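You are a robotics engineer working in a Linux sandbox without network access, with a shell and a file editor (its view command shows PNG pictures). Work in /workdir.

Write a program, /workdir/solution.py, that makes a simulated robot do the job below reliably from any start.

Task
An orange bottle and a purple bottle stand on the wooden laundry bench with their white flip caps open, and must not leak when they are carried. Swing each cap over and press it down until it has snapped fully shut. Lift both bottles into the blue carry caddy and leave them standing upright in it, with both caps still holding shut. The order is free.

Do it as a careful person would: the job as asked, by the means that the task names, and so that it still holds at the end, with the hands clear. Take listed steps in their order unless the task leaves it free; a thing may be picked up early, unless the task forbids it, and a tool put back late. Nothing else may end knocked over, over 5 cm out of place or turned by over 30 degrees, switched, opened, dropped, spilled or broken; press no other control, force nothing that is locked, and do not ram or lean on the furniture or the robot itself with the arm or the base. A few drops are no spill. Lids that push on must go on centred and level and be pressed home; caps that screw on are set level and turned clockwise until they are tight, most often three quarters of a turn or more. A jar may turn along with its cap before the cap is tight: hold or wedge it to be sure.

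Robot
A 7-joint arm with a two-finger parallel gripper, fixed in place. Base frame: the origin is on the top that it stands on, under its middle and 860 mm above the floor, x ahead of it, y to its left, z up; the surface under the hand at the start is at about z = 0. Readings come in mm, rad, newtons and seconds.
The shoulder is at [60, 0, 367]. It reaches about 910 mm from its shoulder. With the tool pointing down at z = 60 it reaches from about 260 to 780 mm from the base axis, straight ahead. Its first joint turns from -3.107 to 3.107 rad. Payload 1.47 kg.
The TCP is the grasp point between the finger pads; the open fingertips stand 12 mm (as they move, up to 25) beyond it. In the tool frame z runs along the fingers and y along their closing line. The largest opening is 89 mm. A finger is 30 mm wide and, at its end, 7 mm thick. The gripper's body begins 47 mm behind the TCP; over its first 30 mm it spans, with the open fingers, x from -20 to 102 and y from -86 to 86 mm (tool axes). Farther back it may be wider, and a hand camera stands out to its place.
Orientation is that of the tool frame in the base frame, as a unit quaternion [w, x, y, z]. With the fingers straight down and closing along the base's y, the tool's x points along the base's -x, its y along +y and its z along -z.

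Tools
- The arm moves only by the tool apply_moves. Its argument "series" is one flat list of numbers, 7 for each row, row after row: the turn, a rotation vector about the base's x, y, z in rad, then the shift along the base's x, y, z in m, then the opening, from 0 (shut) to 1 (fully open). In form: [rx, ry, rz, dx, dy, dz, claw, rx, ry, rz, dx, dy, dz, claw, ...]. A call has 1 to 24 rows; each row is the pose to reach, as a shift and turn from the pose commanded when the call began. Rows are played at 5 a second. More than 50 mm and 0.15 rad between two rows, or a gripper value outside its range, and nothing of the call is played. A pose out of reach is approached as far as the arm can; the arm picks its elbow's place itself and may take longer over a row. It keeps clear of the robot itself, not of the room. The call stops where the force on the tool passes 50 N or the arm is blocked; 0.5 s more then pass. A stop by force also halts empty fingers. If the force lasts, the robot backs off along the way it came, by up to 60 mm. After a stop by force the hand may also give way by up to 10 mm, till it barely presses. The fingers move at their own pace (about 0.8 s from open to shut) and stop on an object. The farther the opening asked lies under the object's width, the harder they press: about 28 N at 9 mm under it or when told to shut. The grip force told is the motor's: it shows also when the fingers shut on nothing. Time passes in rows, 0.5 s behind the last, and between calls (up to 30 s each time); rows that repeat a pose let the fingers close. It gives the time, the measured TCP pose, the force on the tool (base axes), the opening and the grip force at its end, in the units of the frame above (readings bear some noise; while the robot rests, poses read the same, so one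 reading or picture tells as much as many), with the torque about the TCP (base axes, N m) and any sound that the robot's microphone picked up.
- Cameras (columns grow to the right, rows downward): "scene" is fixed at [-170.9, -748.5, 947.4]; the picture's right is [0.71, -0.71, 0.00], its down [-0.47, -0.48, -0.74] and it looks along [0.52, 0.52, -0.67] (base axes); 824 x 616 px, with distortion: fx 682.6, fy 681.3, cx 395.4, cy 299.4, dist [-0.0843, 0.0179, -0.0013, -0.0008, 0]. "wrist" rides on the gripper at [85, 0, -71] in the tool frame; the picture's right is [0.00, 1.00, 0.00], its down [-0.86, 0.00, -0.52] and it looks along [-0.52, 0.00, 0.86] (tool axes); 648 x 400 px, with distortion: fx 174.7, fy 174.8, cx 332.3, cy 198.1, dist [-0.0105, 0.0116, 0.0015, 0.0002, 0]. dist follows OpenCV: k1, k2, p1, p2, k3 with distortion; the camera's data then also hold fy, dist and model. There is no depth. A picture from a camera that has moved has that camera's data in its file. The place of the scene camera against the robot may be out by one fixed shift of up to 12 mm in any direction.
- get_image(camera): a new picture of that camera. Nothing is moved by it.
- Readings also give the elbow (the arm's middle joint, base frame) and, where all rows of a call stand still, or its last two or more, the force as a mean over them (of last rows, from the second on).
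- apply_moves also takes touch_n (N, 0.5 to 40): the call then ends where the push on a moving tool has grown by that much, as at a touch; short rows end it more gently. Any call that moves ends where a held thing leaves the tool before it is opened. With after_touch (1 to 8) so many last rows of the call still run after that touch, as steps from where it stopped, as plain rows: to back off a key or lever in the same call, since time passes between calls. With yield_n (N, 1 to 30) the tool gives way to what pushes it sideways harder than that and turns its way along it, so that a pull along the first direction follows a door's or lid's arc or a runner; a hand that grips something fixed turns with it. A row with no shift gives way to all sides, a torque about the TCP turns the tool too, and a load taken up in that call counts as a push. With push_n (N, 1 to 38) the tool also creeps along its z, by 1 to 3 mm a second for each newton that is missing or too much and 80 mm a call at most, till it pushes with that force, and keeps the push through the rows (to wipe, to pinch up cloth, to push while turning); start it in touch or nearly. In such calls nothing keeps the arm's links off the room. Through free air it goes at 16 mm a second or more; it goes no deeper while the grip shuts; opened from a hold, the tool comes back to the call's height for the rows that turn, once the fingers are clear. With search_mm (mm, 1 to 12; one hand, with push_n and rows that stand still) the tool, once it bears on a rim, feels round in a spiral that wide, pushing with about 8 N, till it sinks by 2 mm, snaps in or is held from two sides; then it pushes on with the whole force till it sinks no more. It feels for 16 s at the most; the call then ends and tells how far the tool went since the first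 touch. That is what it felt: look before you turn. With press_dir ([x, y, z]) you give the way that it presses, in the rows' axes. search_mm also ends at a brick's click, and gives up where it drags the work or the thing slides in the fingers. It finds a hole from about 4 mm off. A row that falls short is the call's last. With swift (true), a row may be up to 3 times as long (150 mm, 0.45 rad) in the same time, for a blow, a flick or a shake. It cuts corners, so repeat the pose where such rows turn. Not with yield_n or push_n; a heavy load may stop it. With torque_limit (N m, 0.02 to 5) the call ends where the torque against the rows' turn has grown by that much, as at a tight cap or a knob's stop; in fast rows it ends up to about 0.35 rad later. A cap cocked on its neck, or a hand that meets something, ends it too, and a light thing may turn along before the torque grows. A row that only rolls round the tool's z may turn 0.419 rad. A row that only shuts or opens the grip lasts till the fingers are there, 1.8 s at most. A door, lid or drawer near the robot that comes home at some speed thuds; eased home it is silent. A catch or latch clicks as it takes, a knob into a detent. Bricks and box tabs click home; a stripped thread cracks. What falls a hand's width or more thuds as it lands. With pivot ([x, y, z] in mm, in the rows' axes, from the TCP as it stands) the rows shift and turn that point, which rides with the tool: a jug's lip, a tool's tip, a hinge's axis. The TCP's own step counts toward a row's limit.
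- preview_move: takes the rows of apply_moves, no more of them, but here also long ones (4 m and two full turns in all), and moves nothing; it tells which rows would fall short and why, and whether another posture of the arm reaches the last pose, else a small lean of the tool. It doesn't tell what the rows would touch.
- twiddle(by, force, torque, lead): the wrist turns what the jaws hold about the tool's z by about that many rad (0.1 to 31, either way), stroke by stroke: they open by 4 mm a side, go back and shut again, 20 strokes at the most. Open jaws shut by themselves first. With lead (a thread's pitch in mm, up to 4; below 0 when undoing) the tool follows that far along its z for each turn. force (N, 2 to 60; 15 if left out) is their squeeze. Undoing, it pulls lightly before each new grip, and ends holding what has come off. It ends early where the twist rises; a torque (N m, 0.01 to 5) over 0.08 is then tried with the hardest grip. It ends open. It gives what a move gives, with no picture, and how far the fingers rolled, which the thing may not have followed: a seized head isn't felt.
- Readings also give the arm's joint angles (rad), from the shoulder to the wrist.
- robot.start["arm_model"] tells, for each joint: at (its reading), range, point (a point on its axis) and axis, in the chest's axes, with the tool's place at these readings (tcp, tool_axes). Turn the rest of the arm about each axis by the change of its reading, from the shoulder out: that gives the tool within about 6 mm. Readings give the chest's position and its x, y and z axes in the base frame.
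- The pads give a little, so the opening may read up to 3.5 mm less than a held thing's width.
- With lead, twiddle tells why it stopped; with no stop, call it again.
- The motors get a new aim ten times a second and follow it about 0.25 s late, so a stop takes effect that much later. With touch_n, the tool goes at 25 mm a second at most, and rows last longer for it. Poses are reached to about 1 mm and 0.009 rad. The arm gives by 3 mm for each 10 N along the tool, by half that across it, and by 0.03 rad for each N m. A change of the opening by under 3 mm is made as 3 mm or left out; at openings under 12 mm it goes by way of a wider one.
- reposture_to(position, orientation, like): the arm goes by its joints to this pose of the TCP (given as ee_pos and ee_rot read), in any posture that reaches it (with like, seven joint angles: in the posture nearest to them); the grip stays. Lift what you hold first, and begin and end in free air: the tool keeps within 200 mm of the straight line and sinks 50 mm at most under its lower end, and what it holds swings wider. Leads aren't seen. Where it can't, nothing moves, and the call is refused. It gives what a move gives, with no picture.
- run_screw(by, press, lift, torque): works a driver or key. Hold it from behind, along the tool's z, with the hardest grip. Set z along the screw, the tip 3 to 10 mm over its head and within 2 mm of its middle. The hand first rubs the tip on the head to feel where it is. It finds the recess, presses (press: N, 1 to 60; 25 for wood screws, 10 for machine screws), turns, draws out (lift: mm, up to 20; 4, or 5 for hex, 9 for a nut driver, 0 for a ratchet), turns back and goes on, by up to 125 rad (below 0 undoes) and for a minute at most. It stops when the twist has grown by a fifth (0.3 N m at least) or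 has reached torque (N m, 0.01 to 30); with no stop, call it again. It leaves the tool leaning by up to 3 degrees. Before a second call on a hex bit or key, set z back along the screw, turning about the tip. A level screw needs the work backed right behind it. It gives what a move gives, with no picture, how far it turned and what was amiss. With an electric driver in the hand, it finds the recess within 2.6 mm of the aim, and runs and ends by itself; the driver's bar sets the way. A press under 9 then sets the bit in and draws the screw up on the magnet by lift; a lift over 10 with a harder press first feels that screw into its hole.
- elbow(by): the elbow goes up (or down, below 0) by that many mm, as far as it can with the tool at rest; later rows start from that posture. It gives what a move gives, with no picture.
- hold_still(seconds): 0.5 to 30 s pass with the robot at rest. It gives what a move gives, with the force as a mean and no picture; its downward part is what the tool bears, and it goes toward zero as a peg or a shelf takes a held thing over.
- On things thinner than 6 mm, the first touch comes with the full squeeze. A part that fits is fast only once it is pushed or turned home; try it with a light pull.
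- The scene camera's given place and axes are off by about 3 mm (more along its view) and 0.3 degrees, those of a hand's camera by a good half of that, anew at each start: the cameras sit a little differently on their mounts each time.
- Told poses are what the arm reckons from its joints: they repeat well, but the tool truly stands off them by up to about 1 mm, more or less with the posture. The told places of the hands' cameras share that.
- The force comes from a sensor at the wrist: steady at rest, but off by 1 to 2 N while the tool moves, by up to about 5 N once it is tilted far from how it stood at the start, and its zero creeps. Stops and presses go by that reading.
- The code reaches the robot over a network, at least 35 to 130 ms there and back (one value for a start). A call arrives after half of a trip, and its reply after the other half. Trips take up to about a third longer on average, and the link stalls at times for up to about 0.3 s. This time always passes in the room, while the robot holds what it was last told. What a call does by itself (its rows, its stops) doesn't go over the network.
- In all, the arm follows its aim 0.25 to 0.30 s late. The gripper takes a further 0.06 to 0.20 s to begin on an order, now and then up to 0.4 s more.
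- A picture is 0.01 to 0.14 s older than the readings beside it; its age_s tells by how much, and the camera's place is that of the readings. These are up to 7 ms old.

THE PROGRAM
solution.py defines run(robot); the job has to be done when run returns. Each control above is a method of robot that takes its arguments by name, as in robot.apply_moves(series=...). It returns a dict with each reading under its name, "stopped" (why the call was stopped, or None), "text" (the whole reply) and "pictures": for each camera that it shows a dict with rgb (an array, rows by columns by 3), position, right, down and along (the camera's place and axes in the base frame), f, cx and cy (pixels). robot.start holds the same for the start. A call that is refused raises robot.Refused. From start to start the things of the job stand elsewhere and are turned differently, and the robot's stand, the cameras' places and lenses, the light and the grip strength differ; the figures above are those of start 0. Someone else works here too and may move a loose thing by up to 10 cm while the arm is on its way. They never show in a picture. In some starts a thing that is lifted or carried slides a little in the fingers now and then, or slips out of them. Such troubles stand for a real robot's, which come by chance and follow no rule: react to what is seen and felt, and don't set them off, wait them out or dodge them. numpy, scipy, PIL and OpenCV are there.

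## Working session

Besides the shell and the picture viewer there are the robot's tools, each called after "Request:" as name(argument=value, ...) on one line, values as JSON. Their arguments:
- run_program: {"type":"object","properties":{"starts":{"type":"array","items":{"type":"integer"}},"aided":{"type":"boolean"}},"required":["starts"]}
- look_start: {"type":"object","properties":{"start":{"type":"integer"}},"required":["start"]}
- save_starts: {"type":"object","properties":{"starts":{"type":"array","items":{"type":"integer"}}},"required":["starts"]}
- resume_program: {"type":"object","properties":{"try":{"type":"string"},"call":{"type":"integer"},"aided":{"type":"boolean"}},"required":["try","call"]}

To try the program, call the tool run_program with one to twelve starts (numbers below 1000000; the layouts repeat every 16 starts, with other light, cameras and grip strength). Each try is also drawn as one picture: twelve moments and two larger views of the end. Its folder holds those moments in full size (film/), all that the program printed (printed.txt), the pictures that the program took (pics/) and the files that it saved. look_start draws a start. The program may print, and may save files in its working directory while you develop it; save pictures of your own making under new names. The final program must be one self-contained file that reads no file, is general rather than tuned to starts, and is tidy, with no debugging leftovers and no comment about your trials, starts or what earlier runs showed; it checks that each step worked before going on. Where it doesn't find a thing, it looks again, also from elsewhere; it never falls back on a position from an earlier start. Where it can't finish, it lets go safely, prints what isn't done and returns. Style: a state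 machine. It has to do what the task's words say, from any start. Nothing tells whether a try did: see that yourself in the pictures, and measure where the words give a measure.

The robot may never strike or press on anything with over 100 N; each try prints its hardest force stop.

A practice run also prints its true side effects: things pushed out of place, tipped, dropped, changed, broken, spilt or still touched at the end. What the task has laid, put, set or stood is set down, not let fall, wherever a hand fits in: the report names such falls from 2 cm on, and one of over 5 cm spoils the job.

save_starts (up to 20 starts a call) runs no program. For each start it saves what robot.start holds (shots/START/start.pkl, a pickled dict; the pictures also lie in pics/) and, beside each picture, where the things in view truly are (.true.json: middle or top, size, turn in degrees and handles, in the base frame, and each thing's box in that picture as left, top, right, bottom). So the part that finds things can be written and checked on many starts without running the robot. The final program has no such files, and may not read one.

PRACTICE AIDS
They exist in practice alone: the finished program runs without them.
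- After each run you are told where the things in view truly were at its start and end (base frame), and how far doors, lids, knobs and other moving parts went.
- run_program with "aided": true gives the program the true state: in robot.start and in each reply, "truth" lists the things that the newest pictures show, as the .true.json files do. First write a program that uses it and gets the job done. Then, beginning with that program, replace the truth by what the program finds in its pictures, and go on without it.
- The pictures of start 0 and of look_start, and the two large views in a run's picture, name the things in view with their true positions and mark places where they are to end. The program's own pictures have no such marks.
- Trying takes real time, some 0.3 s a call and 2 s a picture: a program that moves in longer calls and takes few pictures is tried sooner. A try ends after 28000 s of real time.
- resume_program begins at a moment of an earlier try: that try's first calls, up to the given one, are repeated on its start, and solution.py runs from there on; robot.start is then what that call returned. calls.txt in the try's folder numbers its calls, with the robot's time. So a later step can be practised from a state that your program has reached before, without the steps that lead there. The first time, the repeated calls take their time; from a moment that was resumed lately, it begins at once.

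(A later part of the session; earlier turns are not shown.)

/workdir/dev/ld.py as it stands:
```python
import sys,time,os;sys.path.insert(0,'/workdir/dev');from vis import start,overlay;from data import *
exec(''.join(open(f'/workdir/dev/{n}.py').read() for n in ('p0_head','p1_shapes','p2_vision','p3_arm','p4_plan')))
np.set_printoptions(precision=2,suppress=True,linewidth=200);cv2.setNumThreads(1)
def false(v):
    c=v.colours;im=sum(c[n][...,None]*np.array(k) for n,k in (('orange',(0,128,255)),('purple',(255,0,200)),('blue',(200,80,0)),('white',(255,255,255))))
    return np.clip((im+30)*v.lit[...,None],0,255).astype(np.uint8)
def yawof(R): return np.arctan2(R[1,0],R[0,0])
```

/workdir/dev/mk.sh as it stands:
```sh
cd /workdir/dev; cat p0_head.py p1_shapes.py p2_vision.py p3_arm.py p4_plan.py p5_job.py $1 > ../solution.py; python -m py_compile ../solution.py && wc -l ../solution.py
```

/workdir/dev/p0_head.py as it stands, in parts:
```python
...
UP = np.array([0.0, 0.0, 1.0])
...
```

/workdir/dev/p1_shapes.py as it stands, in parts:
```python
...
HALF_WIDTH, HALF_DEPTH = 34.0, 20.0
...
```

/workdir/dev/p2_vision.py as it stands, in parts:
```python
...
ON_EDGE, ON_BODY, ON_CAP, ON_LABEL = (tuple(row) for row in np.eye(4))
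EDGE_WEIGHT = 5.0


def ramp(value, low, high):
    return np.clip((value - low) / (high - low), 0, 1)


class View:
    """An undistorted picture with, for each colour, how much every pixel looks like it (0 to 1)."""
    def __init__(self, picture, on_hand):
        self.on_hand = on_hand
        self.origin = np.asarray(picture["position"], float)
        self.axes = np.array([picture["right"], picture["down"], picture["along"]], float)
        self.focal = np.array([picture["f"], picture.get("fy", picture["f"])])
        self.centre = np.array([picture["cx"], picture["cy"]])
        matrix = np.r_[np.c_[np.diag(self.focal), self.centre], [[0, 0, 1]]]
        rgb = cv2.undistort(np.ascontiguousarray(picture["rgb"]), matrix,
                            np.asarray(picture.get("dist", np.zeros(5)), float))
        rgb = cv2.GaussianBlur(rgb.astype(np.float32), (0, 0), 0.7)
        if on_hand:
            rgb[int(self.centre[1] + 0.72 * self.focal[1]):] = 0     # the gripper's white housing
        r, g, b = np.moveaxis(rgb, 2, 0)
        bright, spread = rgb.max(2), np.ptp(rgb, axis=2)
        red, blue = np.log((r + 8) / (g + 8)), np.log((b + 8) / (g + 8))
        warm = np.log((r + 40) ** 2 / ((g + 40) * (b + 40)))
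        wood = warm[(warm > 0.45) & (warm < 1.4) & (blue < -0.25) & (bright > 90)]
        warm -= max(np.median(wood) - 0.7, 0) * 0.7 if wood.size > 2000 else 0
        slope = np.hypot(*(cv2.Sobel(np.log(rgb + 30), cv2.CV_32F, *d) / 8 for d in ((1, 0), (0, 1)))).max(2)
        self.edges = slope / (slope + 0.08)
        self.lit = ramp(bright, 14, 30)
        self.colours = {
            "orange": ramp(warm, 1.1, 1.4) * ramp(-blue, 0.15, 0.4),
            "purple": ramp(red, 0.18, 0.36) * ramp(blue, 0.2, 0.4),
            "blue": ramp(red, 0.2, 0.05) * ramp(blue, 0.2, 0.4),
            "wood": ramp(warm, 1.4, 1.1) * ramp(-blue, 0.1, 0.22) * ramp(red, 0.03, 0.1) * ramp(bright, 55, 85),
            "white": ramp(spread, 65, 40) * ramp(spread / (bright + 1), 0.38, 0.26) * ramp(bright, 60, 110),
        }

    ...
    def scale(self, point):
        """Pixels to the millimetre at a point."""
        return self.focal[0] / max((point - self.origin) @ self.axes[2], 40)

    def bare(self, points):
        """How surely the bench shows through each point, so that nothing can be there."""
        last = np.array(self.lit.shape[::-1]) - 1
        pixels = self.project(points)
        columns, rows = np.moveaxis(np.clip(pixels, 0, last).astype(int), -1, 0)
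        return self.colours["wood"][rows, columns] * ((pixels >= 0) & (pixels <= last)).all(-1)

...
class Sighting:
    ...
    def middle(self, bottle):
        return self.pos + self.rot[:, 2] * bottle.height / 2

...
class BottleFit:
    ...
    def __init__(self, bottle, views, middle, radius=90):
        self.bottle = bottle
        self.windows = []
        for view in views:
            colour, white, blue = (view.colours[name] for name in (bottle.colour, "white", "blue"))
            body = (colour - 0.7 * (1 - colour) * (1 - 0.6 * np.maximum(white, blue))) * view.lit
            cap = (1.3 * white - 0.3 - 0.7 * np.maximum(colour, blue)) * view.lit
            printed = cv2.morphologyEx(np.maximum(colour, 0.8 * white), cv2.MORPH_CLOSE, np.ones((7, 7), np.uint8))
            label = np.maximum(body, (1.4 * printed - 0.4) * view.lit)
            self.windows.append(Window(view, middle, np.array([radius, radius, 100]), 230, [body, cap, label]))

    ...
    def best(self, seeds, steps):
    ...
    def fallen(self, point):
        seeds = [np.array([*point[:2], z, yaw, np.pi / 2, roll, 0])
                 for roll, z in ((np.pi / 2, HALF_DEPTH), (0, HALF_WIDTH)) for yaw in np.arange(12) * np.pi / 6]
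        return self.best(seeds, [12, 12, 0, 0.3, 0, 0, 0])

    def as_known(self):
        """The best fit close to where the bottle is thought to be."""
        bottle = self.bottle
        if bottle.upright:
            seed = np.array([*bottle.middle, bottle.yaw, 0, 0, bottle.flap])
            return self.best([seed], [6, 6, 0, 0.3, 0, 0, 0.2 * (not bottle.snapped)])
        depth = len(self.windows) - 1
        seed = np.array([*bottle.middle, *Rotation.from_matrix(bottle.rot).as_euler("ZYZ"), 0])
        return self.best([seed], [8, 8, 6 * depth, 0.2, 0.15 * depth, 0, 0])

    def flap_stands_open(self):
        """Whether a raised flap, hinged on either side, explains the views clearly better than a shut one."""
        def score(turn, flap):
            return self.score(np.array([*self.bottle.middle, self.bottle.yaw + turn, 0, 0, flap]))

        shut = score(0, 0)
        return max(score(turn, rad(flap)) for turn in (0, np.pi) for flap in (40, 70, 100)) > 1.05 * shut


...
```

View /tmp/w.png

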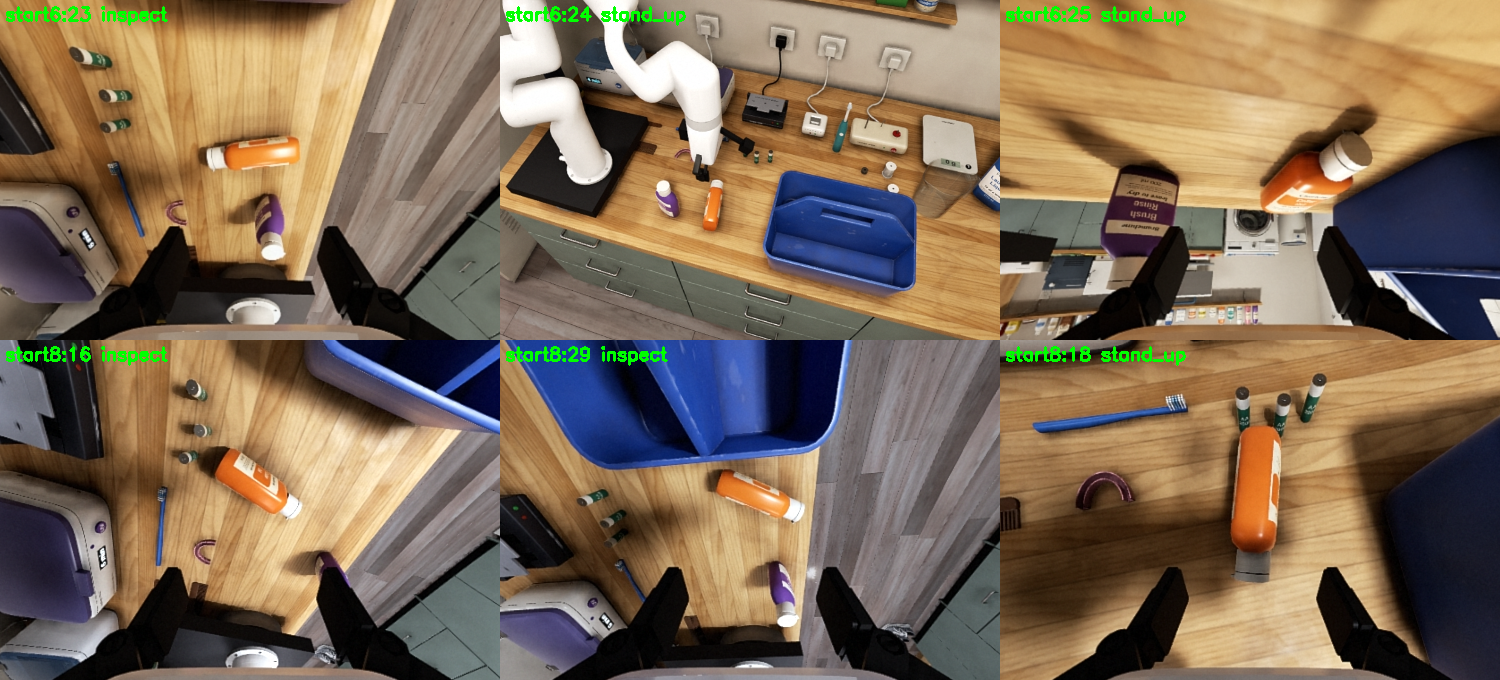

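```bash
cd /workdir/dev; export OPENBLAS_NUM_THREADS=1
cat > ed.py <<'E'
def sub(fn,a,b):
    s=open(fn).read();assert s.count(a)==1,(fn,a,s.count(a));open(fn,'w').write(s.replace(a,b))
def between(fn,a,b,new):
    s=open(fn).read();i=s.index(a);j=s.index(b,i) if b else len(s);open(fn,'w').write(s[:i]+new+s[j:])
E
python - <<'E'
from ed import *
between('p2_vision.py','            "wood": ramp','            "white"','')
sub('p2_vision.py','''        self.lit = ramp(bright, 14, 30)
''','''        self.lit = ramp(bright, 14, 30)
        bench = ramp(warm, 1.7, 1.4) * ramp(-blue, 0.04, 0.14) * ramp(red, 0.0, 0.05) * ramp(bright, 35, 60)
        self.bench = cv2.erode(cv2.blur(bench, (3, 3)), np.ones((9, 9), np.uint8))
''')
sub('p2_vision.py','self.colours["wood"][rows','self.bench[rows')
between('p2_vision.py','            body = (colour - 0.7','            self.windows.append','''            span = int(100 * view.scale(middle + UP * 40))
            backdrop = ramp(cv2.blur(white, (span, span)), 0.35, 0.6)       # floor, wall or robot
            body = (colour - 0.7 * (1 - colour) * (1 - 0.6 * np.maximum(white, blue))) * view.lit
            cap = ((1.3 - backdrop) * white - 0.3 - 0.7 * np.maximum(colour, blue)) * view.lit
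            printed = np.maximum(colour, white * (0.8 - 0.55 * backdrop))
            label = np.maximum(body, (1.4 * cv2.morphologyEx(printed, cv2.MORPH_CLOSE, np.ones((7, 7))) - 0.4) * view.lit)
''')
between('p2_vision.py','        depth = len(self.windows) - 1','    def flap_stands_open','''        depth = len(self.windows) - 1
        yaw, tip, _ = Rotation.from_matrix(bottle.rot).as_euler("ZYZ")
        seeds = [np.array([*bottle.middle[:2], z, yaw, tip, roll, 0]) for roll, z in WAYS_TO_LIE]
        return self.best(seeds, [8, 8, 6 * depth, 0.2, 0.15 * depth, 0, 0])

''')
sub('p2_vision.py','for roll, z in ((np.pi / 2, HALF_DEPTH), (0, HALF_WIDTH)) for yaw','for roll, z in WAYS_TO_LIE for yaw')
sub('p2_vision.py','EDGE_WEIGHT = 5.0\n','EDGE_WEIGHT = 5.0\nWAYS_TO_LIE = ((np.pi / 2, HALF_DEPTH), (0, HALF_WIDTH))        # roll, and height of the middle\n')
E
python ev_f.py '007* 008* 009*' inspect,search
cat > /tmp/a.py <<'E'
exec(open('/workdir/dev/ld.py').read())
ims=[]
for d,i in (('009_start8',16),('009_start8',17),('008_start23',13),('008_start5',7),('008_start14',3),('008_start15',3),('008_start1',1),('007_start12',6)):
    l=pickle.load(open(f'../runs/{d}/log.pkl','rb'))[i];v=View(l['pic'],l['cam']=='wrist');a=l['pic']['rgb'][:,:,::-1].astype(float)
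    a[...,0]=np.maximum(a[...,0],255*(1-v.bench));ims.append(cv2.resize(a.astype(np.uint8),(486,300)))
cv2.imwrite('/tmp/w.png',np.vstack([np.hstack(ims[:4]),np.hstack(ims[4:])]))
E
python /tmp/a.py
```

```text
('scene', 'lie', 'orange') 15 mean [7.82 1.55 0.   0.69 0.27] max [13.99  3.32  0.  ] minmatch 0.50
('scene', 'lie', 'purple') 1 mean [18.72  1.39  0.    0.81  0.23] max [18.72  1.39  0.  ] minmatch 0.81
('scene', 'up', 'orange') 13 mean [11.41  4.18  8.36  0.69  0.53] max [21.59 13.76 30.08] minmatch 0.47
('scene', 'up', 'purple') 12 mean [10.73  2.15  1.93  0.88  0.22] max [18.2   9.27  5.73] minmatch 0.58
('scene', 'upC', 'orange') 1 mean [8.13 1.08 2.86 0.35 0.21] max [8.13 1.08 2.86] minmatch 0.35
('wrist', 'lie', 'orange') 42 mean [ 5.54 14.25  0.    0.54  0.38] max [ 31.34 179.77   0.  ] minmatch 0.18
('wrist', 'lie', 'purple') 6 mean [1.84 1.29 0.   0.79 0.75] max [2.38 2.38 0.  ] minmatch 0.78
('wrist', 'up', 'orange') 36 mean [1.6  1.72 1.   0.77 0.21] max [ 4.34  5.46 10.03] minmatch 0.58
('wrist', 'up', 'purple') 37 mean [1.62 3.47 1.66 0.8  0.21] max [ 4.08 10.92 15.76] minmatch 0.62
('wrist', 'upC', 'orange') 19 mean [1.36 2.07 0.83 0.91 0.28] max [ 3.13  4.16 11.46] minmatch 0.62
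('wrist', 'upC', 'purple') 8 mean [ 1.5  15.21  0.    0.8   0.17] max [ 2.64 59.    0.  ] minmatch 0.58
008_start14 17 wrist upC purple [ 2.64 59.    0.    0.58  0.16] axis 0
008_start20 1 scene up orange [21.59 13.76 30.08  0.68  0.5 ] axis 0
008_start23 17 wrist lie orange [5.09 1.29 0.   0.76 0.2 ] axis 1
008_start23 18 wrist lie orange [5.33 0.94 0.   0.57 0.47] axis 1
008_start23 19 wrist lie orange [ 6.48 10.6   0.    0.4   0.7 ] axis 11
008_start23 23 wrist lie orange [5.55 3.36 0.   0.78 0.24] axis 3
008_start23 28 wrist lie orange [5.3  2.29 0.   0.73 0.19] axis 2
008_start23 36 wrist lie orange [ 24.77 179.77   0.     0.47   0.71] axis 180
008_start23 37 wrist lie orange [ 29.63 178.79   0.     0.46   0.43] axis 179
008_start23 38 wrist lie orange [5.61 0.15 0.   0.6  0.66] axis 0
008_start23 40 wrist lie orange [5.29 0.86 0.   0.59 0.7 ] axis 1
008_start8 17 wrist upC purple [ 1.09 37.95  0.    0.76  0.18] axis 0
009_start6 23 wrist lie orange [2.59 0.71 0.   0.34 0.22] axis 1
009_start6 37 wrist lie orange [4.78 4.32 0.   0.24 0.23] axis 4
009_start8 16 wrist lie orange [5.52 4.52 0.   0.49 0.21] axis 5
009_start8 29 wrist lie orange [5.47 7.32 0.   0.22 0.47] axis 7
009_start8 35 wrist lie orange [2.64 2.95 0.   0.19 0.44] axis 3
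009_start8 37 wrist lie orange [ 31.34 179.19   0.     0.18   0.19] axis 179
```

View /tmp/w.png

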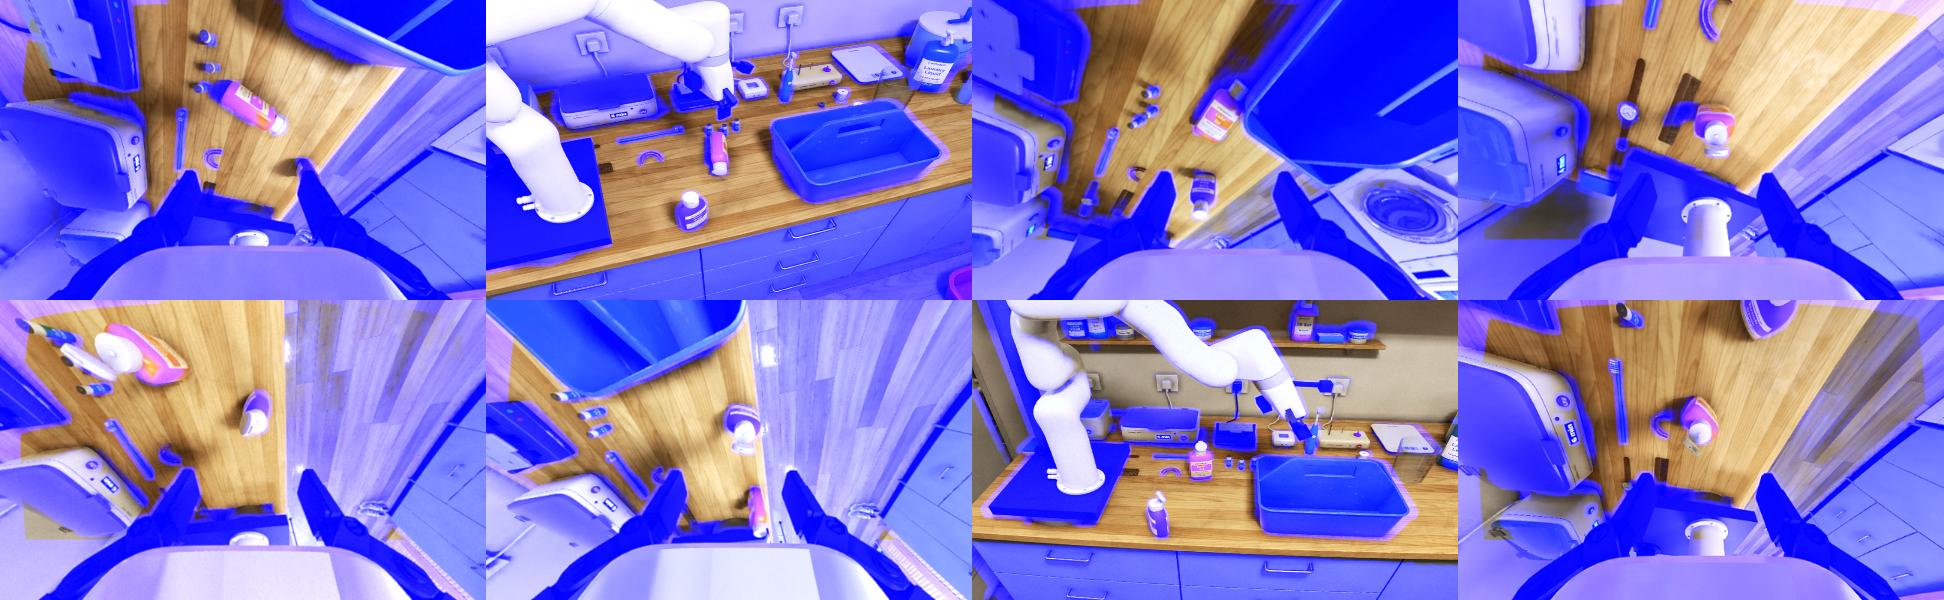

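```bash
cd /workdir; ls dev runs | head -100; wc -l dev/p*.py; cat dev/mk.sh; cat dev/p0_head.py dev/p1_shapes.py
```

```text
dev:
base.py
data.py
devlay.py
devlog.py
e1.py
e2.py
ed.py
ev_b.py
ev_c.py
ev_f.py
ev_s.py
ld.py
lg.sh
mk.sh
old
ov_b.py
ov_c.py
p0_head.py
p1_shapes.py
p2_vision.py
p3_arm.py
p4_plan.py
p5_job.py
pics.py
sheet.py
stub_job.py
vis.py

runs:
002_start8
003_start3
004_start0
004_start10
004_start5
004_start7
005_start10
005_start5
006_start0
006_start1
006_start11
006_start13
006_start2
006_start4
006_start7
006_start9
007_start12
007_start3
008_start1
008_start14
008_start15
008_start20
008_start23
008_start5
008_start6
008_start8
009_start6
009_start8
   36 dev/p0_head.py
  133 dev/p1_shapes.py
  261 dev/p2_vision.py
  163 dev/p3_arm.py
  200 dev/p4_plan.py
  427 dev/p5_job.py
   10 dev/pics.py
 1230 total
cd /workdir/dev; cat p0_head.py p1_shapes.py p2_vision.py p3_arm.py p4_plan.py p5_job.py $1 > ../solution.py; python -m py_compile ../solution.py && wc -l ../solution.py
"""Snap the flip caps of two bottles shut and stand the bottles in the carry caddy.

Lengths are in mm and angles in rad, in the robot's base frame. A hand pose is
[x, y, z, heading, lean]: the TCP, the bearing of the hand's camera side, and how far
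the fingers tilt from straight down toward that bearing. The closing line stays level.
"""
import itertools
from collections import Counter
from dataclasses import dataclass, field
from enum import Enum, auto

import cv2
import numpy as np
from scipy.spatial.transform import Rotation

UP = np.array([0.0, 0.0, 1.0])
rad = np.radians


def wrap(angle):
    return (angle + np.pi) % (2 * np.pi) - np.pi


def bearing(angle):
    return np.array([np.cos(angle), np.sin(angle), 0.0])


def yaw_of(rot):
    return np.arctan2(rot[1, 0], rot[0, 0])


def about_z(angle):
    c, s = np.cos(angle), np.sin(angle)
    return np.array([[c, -s, 0], [s, c, 0], [0, 0, 1]])


# ---------------------------------------------------------------- shapes of the things

CAP_RADIUS, COLLAR_HEIGHT, FLAP_THICKNESS = 17.0, 21.0, 8.0
HALF_WIDTH, HALF_DEPTH = 34.0, 20.0
PRESS_FORCES = (22, 30, 38)


def oval(a, b, z, power=2.0, count=24):
    t = np.linspace(0, 2 * np.pi, count, endpoint=False)
    c, s = np.cos(t), np.sin(t)
    return np.c_[a * np.sign(c) * abs(c) ** (2 / power), b * np.sign(s) * abs(s) ** (2 / power),
                 np.full(count, z)]


def rounded_rectangle(a, b, radius, z):
    arcs = oval(radius, radius, z, count=20) @ about_z(np.pi / 20)
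    return arcs + np.sign(arcs) * [a - radius, b - radius, 0]


def rectangle_distance(x, y, a, b, radius):
    dx, dy = abs(x) - a + radius, abs(y) - b + radius
    return corner_distance(dx, dy) - radius


def corner_distance(u, v):
    """Signed distance to the quadrant where both u and v are negative."""
    return np.hypot(np.maximum(u, 0), np.maximum(v, 0)) + np.minimum(np.maximum(u, v), 0)


FLAP = np.vstack([oval(CAP_RADIUS, CAP_RADIUS, 0), oval(CAP_RADIUS, CAP_RADIUS, FLAP_THICKNESS),
                  [[-5, -20, 5], [5, -20, 5]]]) - [0, CAP_RADIUS, 0]


@dataclass(eq=False)
class Bottle:
    """Own frame: origin under the middle, x along the broad face, the hinge on the +y side."""
    colour: str
    height: float           # top of the collar, where the flap is hinged
    profile: tuple          # (z, half width, half depth) of the body
    squareness: float
    pos: np.ndarray = None
    rot: np.ndarray = None
    flap: float = rad(70)
    snapped: bool = False
    snap_force: float = PRESS_FORCES[-1]            # a press that is known to be enough
    views: list = field(default_factory=list)       # close views since anything was last handled
    false_leads: list = field(default_factory=list)
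    tries: Counter = field(default_factory=Counter)
    given_up: bool = False

    def __post_init__(self):
        self.body = np.vstack([oval(a, b, z, self.squareness) for z, a, b in self.profile])
        self.collar = np.vstack([oval(CAP_RADIUS, CAP_RADIUS, self.height - drop)
                                 for drop in (0, COLLAR_HEIGHT)])
        across = np.linspace(-28, 28, 5)
        bulge = HALF_DEPTH * (1 - abs(across / HALF_WIDTH) ** self.squareness) ** (1 / self.squareness)
        self.label = np.array([[x, y, z] for x, y in zip(across, bulge) for z in (14, self.height - 44)])
        self.outline = np.vstack([oval(HALF_WIDTH, HALF_DEPTH, z, self.squareness, 16)
                                  for z in (0, 40, self.height - 35)])

    @property
    def upright(self):
        return self.rot[2, 2] > 0.9

    @property
    def yaw(self):
        return yaw_of(self.rot)

    @property
    def middle(self):
        return self.pos + self.rot[:, 2] * self.height / 2

    def lid(self, angle):
        """Points of the flap and its thumb tab when it stands open by this angle."""
        c, s = np.cos(angle), np.sin(angle)
        return FLAP @ np.array([[1, 0, 0], [0, c, -s], [0, s, c]]) + [0, CAP_RADIUS, self.height]

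    def distance(self, points):
        x, y, z = np.moveaxis((points - self.pos) @ self.rot, -1, 0)
        body = corner_distance(rectangle_distance(x, y, HALF_WIDTH, HALF_DEPTH, 12),
                               np.maximum(z - self.height + COLLAR_HEIGHT, -z))
        top = self.height + FLAP_THICKNESS + 32 * np.sin(min(self.flap, np.pi / 2))
        return np.minimum(body, corner_distance(np.hypot(x, y) - 23, np.maximum(z - top, -z)))


def make_bottles():
    return [Bottle("orange", 132, ((0, 31, 17), (4, 34, 20), (96, 34, 20), (105, 31, 19), (111, 18, 16)), 4.0),
            Bottle("purple", 122, ((0, 28, 16), (5, 31, 18), (50, 34, 20), (80, 33, 19.5), (92, 28, 18),
                                   (101, 17, 16)), 2.3)]


class Caddy:
    """Own frame: origin under the middle, x along the divider that carries the handle."""
    RIM, FLOOR, HANDLE = 121.0, 4.0, 210.0
    TUB = np.vstack([rounded_rectangle(178, 128, 28, RIM - 2), rounded_rectangle(162, 112, 22, 0)])
    DIVIDER = np.array([[x * side, y, z] for x, z in ((174, RIM), (104, HANDLE - 4), (90, HANDLE))
                        for side in (-1, 1) for y in (-5, 5)])

    def __init__(self):
        self.pos = self.rot = None
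        self.measured = False

    @property
    def place(self):
        return np.r_[self.pos[:2], yaw_of(self.rot)]

    def local(self, points):
        return (points - self.pos) @ self.rot

    def contains(self, point):
        x, y, _ = self.local(point)
        return abs(x) < 170 and abs(y) < 120

    def distance(self, points):
        x, y, z = np.moveaxis(self.local(points), -1, 0)
        outside = rectangle_distance(x, y, 180, 130, 28)
        inset = 21 - 13 * np.clip(z / self.RIM, 0, 1)
        wall = corner_distance(np.maximum(outside, -outside - inset), z - self.RIM)
        above = np.maximum(z - self.HANDLE, 0.68 * (z - self.HANDLE) + 0.73 * (abs(x) - 100))
        divider = corner_distance(np.maximum(abs(y) - 6, abs(x) - 178), above)
        return np.minimum(wall, divider)


class Stand:
    """The robot's own mounting plate and column."""

    @staticmethod
    def distance(points):
        x, y, z = np.moveaxis(points, -1, 0)
        plate = corner_distance(rectangle_distance(x, y - 33, 138, 172, 2), z - 100)
        return np.minimum(plate, np.hypot(x - 60, y) - 65)
```

```bash
cd /workdir; cat dev/p2_vision.py
```

```text
# ---------------------------------------------------------------- seeing

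ON_EDGE, ON_BODY, ON_CAP, ON_LABEL = (tuple(row) for row in np.eye(4))
EDGE_WEIGHT = 5.0
WAYS_TO_LIE = ((np.pi / 2, HALF_DEPTH), (0, HALF_WIDTH))        # roll, and height of the middle


def ramp(value, low, high):
    return np.clip((value - low) / (high - low), 0, 1)


class View:
    """An undistorted picture with, for each colour, how much every pixel looks like it (0 to 1)."""

    def __init__(self, picture, on_hand):
        self.on_hand = on_hand
        self.origin = np.asarray(picture["position"], float)
        self.axes = np.array([picture["right"], picture["down"], picture["along"]], float)
        self.focal = np.array([picture["f"], picture.get("fy", picture["f"])])
        self.centre = np.array([picture["cx"], picture["cy"]])
        matrix = np.r_[np.c_[np.diag(self.focal), self.centre], [[0, 0, 1]]]
        rgb = cv2.undistort(np.ascontiguousarray(picture["rgb"]), matrix,
                            np.asarray(picture.get("dist", np.zeros(5)), float))
        rgb = cv2.GaussianBlur(rgb.astype(np.float32), (0, 0), 0.7)
        if on_hand:
            rgb[int(self.centre[1] + 0.72 * self.focal[1]):] = 0     # the gripper's white housing
        r, g, b = np.moveaxis(rgb, 2, 0)
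        bright, spread = rgb.max(2), np.ptp(rgb, axis=2)
        red, blue = np.log((r + 8) / (g + 8)), np.log((b + 8) / (g + 8))
        warm = np.log((r + 40) ** 2 / ((g + 40) * (b + 40)))
        wood = warm[(warm > 0.45) & (warm < 1.4) & (blue < -0.25) & (bright > 90)]
        warm -= max(np.median(wood) - 0.7, 0) * 0.7 if wood.size > 2000 else 0
        slope = np.hypot(*(cv2.Sobel(np.log(rgb + 30), cv2.CV_32F, *d) / 8 for d in ((1, 0), (0, 1)))).max(2)
        self.edges = slope / (slope + 0.08)
        self.lit = ramp(bright, 14, 30)
        bench = ramp(warm, 1.7, 1.4) * ramp(-blue, 0.04, 0.14) * ramp(red, 0.0, 0.05) * ramp(bright, 35, 60)
        self.bench = cv2.erode(cv2.blur(bench, (3, 3)), np.ones((9, 9), np.uint8))
        self.colours = {
            "orange": ramp(warm, 1.1, 1.4) * ramp(-blue, 0.15, 0.4),
            "purple": ramp(red, 0.18, 0.36) * ramp(blue, 0.2, 0.4),
            "blue": ramp(red, 0.2, 0.05) * ramp(blue, 0.2, 0.4),
            "white": ramp(spread, 65, 40) * ramp(spread / (bright + 1), 0.38, 0.26) * ramp(bright, 60, 110),
        }

    def project(self, points):
        local = (points - self.origin) @ self.axes.T
        return local[..., :2] / np.maximum(local[..., 2:], 8) * self.focal + self.centre

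    def at_height(self, pixel, z):
        ray = np.r_[(pixel - self.centre) / self.focal, 1] @ self.axes
        return self.origin + ray * (z - self.origin[2]) / min(ray[2], -1e-3)

    def scale(self, point):
        """Pixels to the millimetre at a point."""
        return self.focal[0] / max((point - self.origin) @ self.axes[2], 40)

    def bare(self, points):
        """How surely the bench shows through each point, so that nothing can be there."""
        last = np.array(self.lit.shape[::-1]) - 1
        pixels = self.project(points)
        columns, rows = np.moveaxis(np.clip(pixels, 0, last).astype(int), -1, 0)
        return self.bench[rows, columns] * ((pixels >= 0) & (pixels <= last)).all(-1)

    def blobs(self, colour, z, least_area, most_area):
        """Where at height z the patches of a colour lie whose area (square mm) is in range."""
        mask = (self.colours[colour] * self.lit > 0.5).astype(np.uint8)
        mask = cv2.morphologyEx(mask, cv2.MORPH_CLOSE, np.ones((5, 5), np.uint8))
        _, _, stats, centroids = cv2.connectedComponentsWithStats(mask)
        found = []
        for index in 1 + np.argsort(-stats[1:, cv2.CC_STAT_AREA])[:12]:
            point = self.at_height(centroids[index], z)
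            area = stats[index, cv2.CC_STAT_AREA] / self.scale(point) ** 2
            if least_area < area < most_area and point[0] > -150 and np.hypot(*point[:2]) < 1250:
                found.append(point)
        return found[:5]


class Window:
    """The part of a view round one place, in which drawn silhouettes are scored."""

    def __init__(self, view, middle, radius, size, layers):
        self.view = view
        reach = np.array(list(itertools.product((-1, 1), repeat=3))) * radius
        corners = np.clip(view.project(middle + reach), 0, view.lit.shape[::-1])
        self.corner, extent = corners.min(0), np.ptp(corners, axis=0) + 2
        self.zoom = size / np.sqrt(extent.prod())
        warp = np.c_[np.eye(2), -self.corner] * self.zoom
        layers = np.dstack([(view.edges - 0.3) * np.float32(EDGE_WEIGHT * self.zoom), *layers])
        self.evidence = cv2.warpAffine(layers, warp, tuple((extent * self.zoom).astype(int) + 1))
        self.canvas = np.zeros_like(self.evidence)

    def score(self, parts):
        """Evidence, in pixels of the view, under convex parts that are painted far to near."""
        self.canvas[:] = 0
        for points, paint in parts:
            pixels = np.clip((self.view.project(points) - self.corner) * self.zoom, -2e4, 2e4)
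            hull = cv2.convexHull((pixels * 16).astype(np.int32))
            cv2.fillConvexPoly(self.canvas, hull, paint, shift=4)
            if paint is not ON_LABEL:
                cv2.polylines(self.canvas, [hull], True, ON_EDGE, shift=4)
        return float(np.vdot(self.canvas, self.evidence)) / self.zoom ** 2

    def area(self):
        return float(self.canvas.sum()) / self.zoom ** 2

    def overflow(self):
        """Share of the band round the last silhouette that has the thing's colour too."""
        inside = (self.canvas.sum(2) > 0).astype(np.uint8)
        width = int(np.sqrt(inside.sum()) / 4) * 2 + 3
        band = cv2.dilate(inside, np.ones((width, width), np.uint8)) > inside
        return float((self.evidence[band, 1] > 0.3).mean()) if band.any() else 1.0


def climb(score, start, steps, halvings):
    """Compass search for a maximum; a step of zero holds that value fixed."""
    best, values, steps = score(start), np.array(start, float), np.array(steps, float)
    for _ in range(halvings + 1):
        for _ in range(12):
            before = best
            for index, sign in itertools.product(np.flatnonzero(steps), (1, -1)):
                trial = values.copy()
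                trial[index] += sign * steps[index]
                value = score(trial)
                if value > best:
                    best, values = value, trial
            if best == before:
                break
        steps /= 2
    return best, values


@dataclass
class Sighting:
    pos: np.ndarray
    rot: np.ndarray
    match: float        # evidence for each pixel of the silhouette
    total: float = 0.0
    flap: float = 0.0

    def middle(self, bottle):
        return self.pos + self.rot[:, 2] * bottle.height / 2

    def offset(self, thing, points):
        """The farthest that these points of a known thing's own frame have moved."""
        return np.linalg.norm(points @ (self.rot - thing.rot).T + self.pos - thing.pos, axis=-1).max()


class BottleFit:
    """Fits a bottle's outline, given as [x, y, z of its middle, yaw, tip, roll, flap], to views."""

    def __init__(self, bottle, views, middle, radius=90):
        self.bottle = bottle
        self.windows = []
        for view in views:
            colour, white, blue = (view.colours[name] for name in (bottle.colour, "white", "blue"))
            span = int(100 * view.scale(middle + UP * 40))
            backdrop = ramp(cv2.blur(white, (span, span)), 0.35, 0.6)       # floor, wall or robot
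            body = (colour - 0.7 * (1 - colour) * (1 - 0.6 * np.maximum(white, blue))) * view.lit
            cap = ((1.3 - backdrop) * white - 0.3 - 0.7 * np.maximum(colour, blue)) * view.lit
            printed = np.maximum(colour, white * (0.8 - 0.55 * backdrop))
            label = np.maximum(body, (1.4 * cv2.morphologyEx(printed, cv2.MORPH_CLOSE, np.ones((7, 7))) - 0.4) * view.lit)
            self.windows.append(Window(view, middle, np.array([radius, radius, 100]), 230, [body, cap, label]))

    def frame(self, values):
        c, s = np.cos(values[4]), np.sin(values[4])
        rot = about_z(values[3]) @ np.array([[c, 0, s], [0, 1, 0], [-s, 0, c]]) @ about_z(values[5])
        return values[:3] - rot[:, 2] * self.bottle.height / 2, rot

    def score(self, values):
        if not 0 <= values[6] <= rad(150):
            return -np.inf
        bottle, (pos, rot) = self.bottle, self.frame(values)
        cap = [(bottle.collar, ON_CAP), (bottle.lid(values[6]), ON_CAP)]
        total = 0.0
        for window in self.windows:
            _, aside, above = (window.view.origin - pos) @ rot
            body = [(bottle.body, ON_BODY)]
            if abs(aside) > HALF_DEPTH:
                body.append((bottle.label * [1, np.sign(aside), 1], ON_LABEL))
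            parts = body + cap if above > bottle.height - COLLAR_HEIGHT else cap[::-1] + body
            total += window.score([(points @ rot.T + pos, paint) for points, paint in parts])
        return total

    def best(self, seeds, steps):
        rough = [climb(self.score, seed, np.array(steps) * [1, 1, 0, 0, 0, 0, 0], 1) for seed in seeds]
        rough.sort(key=lambda fit: -fit[0])
        score, values = max((climb(self.score, seed, np.array(steps) / 2, 3) for _, seed in rough[:4]),
                            key=lambda fit: fit[0])
        self.score(values)
        match = score / (sum(w.area() for w in self.windows) + 1) - 2 * min(w.overflow() for w in self.windows)
        return Sighting(*self.frame(values), match, score, values[6])

    def standing(self, point, floor):
        free = not self.bottle.snapped
        seeds = [np.array([*point[:2], floor + self.bottle.height / 2, yaw, 0, 0, flap])
                 for flap in ((0, rad(70)) if free else (0,)) for yaw in np.arange(8) * np.pi / 4]
        return self.best(seeds, [8, 8, 0, 0.4, 0, 0, 0.4 * free])

    def fallen(self, point):
        seeds = [np.array([*point[:2], z, yaw, np.pi / 2, roll, 0])
                 for roll, z in WAYS_TO_LIE for yaw in np.arange(12) * np.pi / 6]
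        return self.best(seeds, [12, 12, 0, 0.3, 0, 0, 0])

    def as_known(self):
        """The best fit close to where the bottle is thought to be."""
        bottle = self.bottle
        if bottle.upright:
            seed = np.array([*bottle.middle, bottle.yaw, 0, 0, bottle.flap])
            return self.best([seed], [6, 6, 0, 0.3, 0, 0, 0.2 * (not bottle.snapped)])
        depth = len(self.windows) - 1
        yaw, tip, _ = Rotation.from_matrix(bottle.rot).as_euler("ZYZ")
        seeds = [np.array([*bottle.middle[:2], z, yaw, tip, roll, 0]) for roll, z in WAYS_TO_LIE]
        return self.best(seeds, [8, 8, 6 * depth, 0.2, 0.15 * depth, 0, 0])

    def flap_stands_open(self):
        """Whether a raised flap, hinged on either side, explains the views clearly better than a shut one."""
        def score(turn, flap):
            return self.score(np.array([*self.bottle.middle, self.bottle.yaw + turn, 0, 0, flap]))

        shut = score(0, 0)
        return max(score(turn, rad(flap)) for turn in (0, np.pi) for flap in (40, 70, 100)) > 1.05 * shut


def fit_caddy(view, seeds):
    """The best sighting of the caddy that is reached from seeds [x, y, yaw]."""
    colours = view.colours
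    in_front = np.maximum(colours["orange"], colours["purple"])
    if not view.on_hand:
        in_front = np.maximum(in_front, colours["white"])       # the arm
    evidence = (colours["blue"] - 1 + np.maximum(colours["blue"], in_front)) * view.lit
    window = Window(view, np.r_[seeds[0][:2], 100], np.array([320, 320, 110]), 380, [evidence])

    def score(values):
        rot, pos = about_z(values[2]), np.r_[values[:2], 0]
        return window.score([(points @ rot.T + pos, ON_BODY) for points in (Caddy.TUB, Caddy.DIVIDER)])

    _, values = max((climb(score, seed, [24, 24, 0.16], 1) for seed in seeds), key=lambda fit: fit[0])
    _, values = climb(score, values, [6, 6, 0.04], 3)
    return Sighting(np.r_[values[:2], 0], about_z(values[2]), score(values) / (window.area() + 1))


def find_caddy(views):
    sightings = [fit_caddy(view, [np.r_[point[:2], yaw] for yaw in np.arange(4) * np.pi / 4])
                 for view in views for point in view.blobs("blue", 90, 30000, 250000)]
    return max((seen for seen in sightings if seen.match > 0.45), key=lambda seen: seen.match, default=None)


def find_bottle(bottle, view, caddy):
    """The places where the view may show the bottle, standing or fallen, the likeliest first."""
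    fits = []
    for point in view.blobs(bottle.colour, 65, 200, 16000):
        fit = BottleFit(bottle, [view], point, 130)
        fits.append(fit.standing(point, Caddy.FLOOR * caddy.contains(point)))
        fits.append(fit.fallen(view.at_height(view.project(point), HALF_DEPTH)))
    sightings = []
    for seen in sorted(fits, key=lambda seen: -seen.total):
        if all(np.linalg.norm(seen.middle(bottle) - other.middle(bottle)) > 110 for other in sightings):
            sightings.append(seen)
    return sorted(sightings, key=lambda seen: -seen.match)
```

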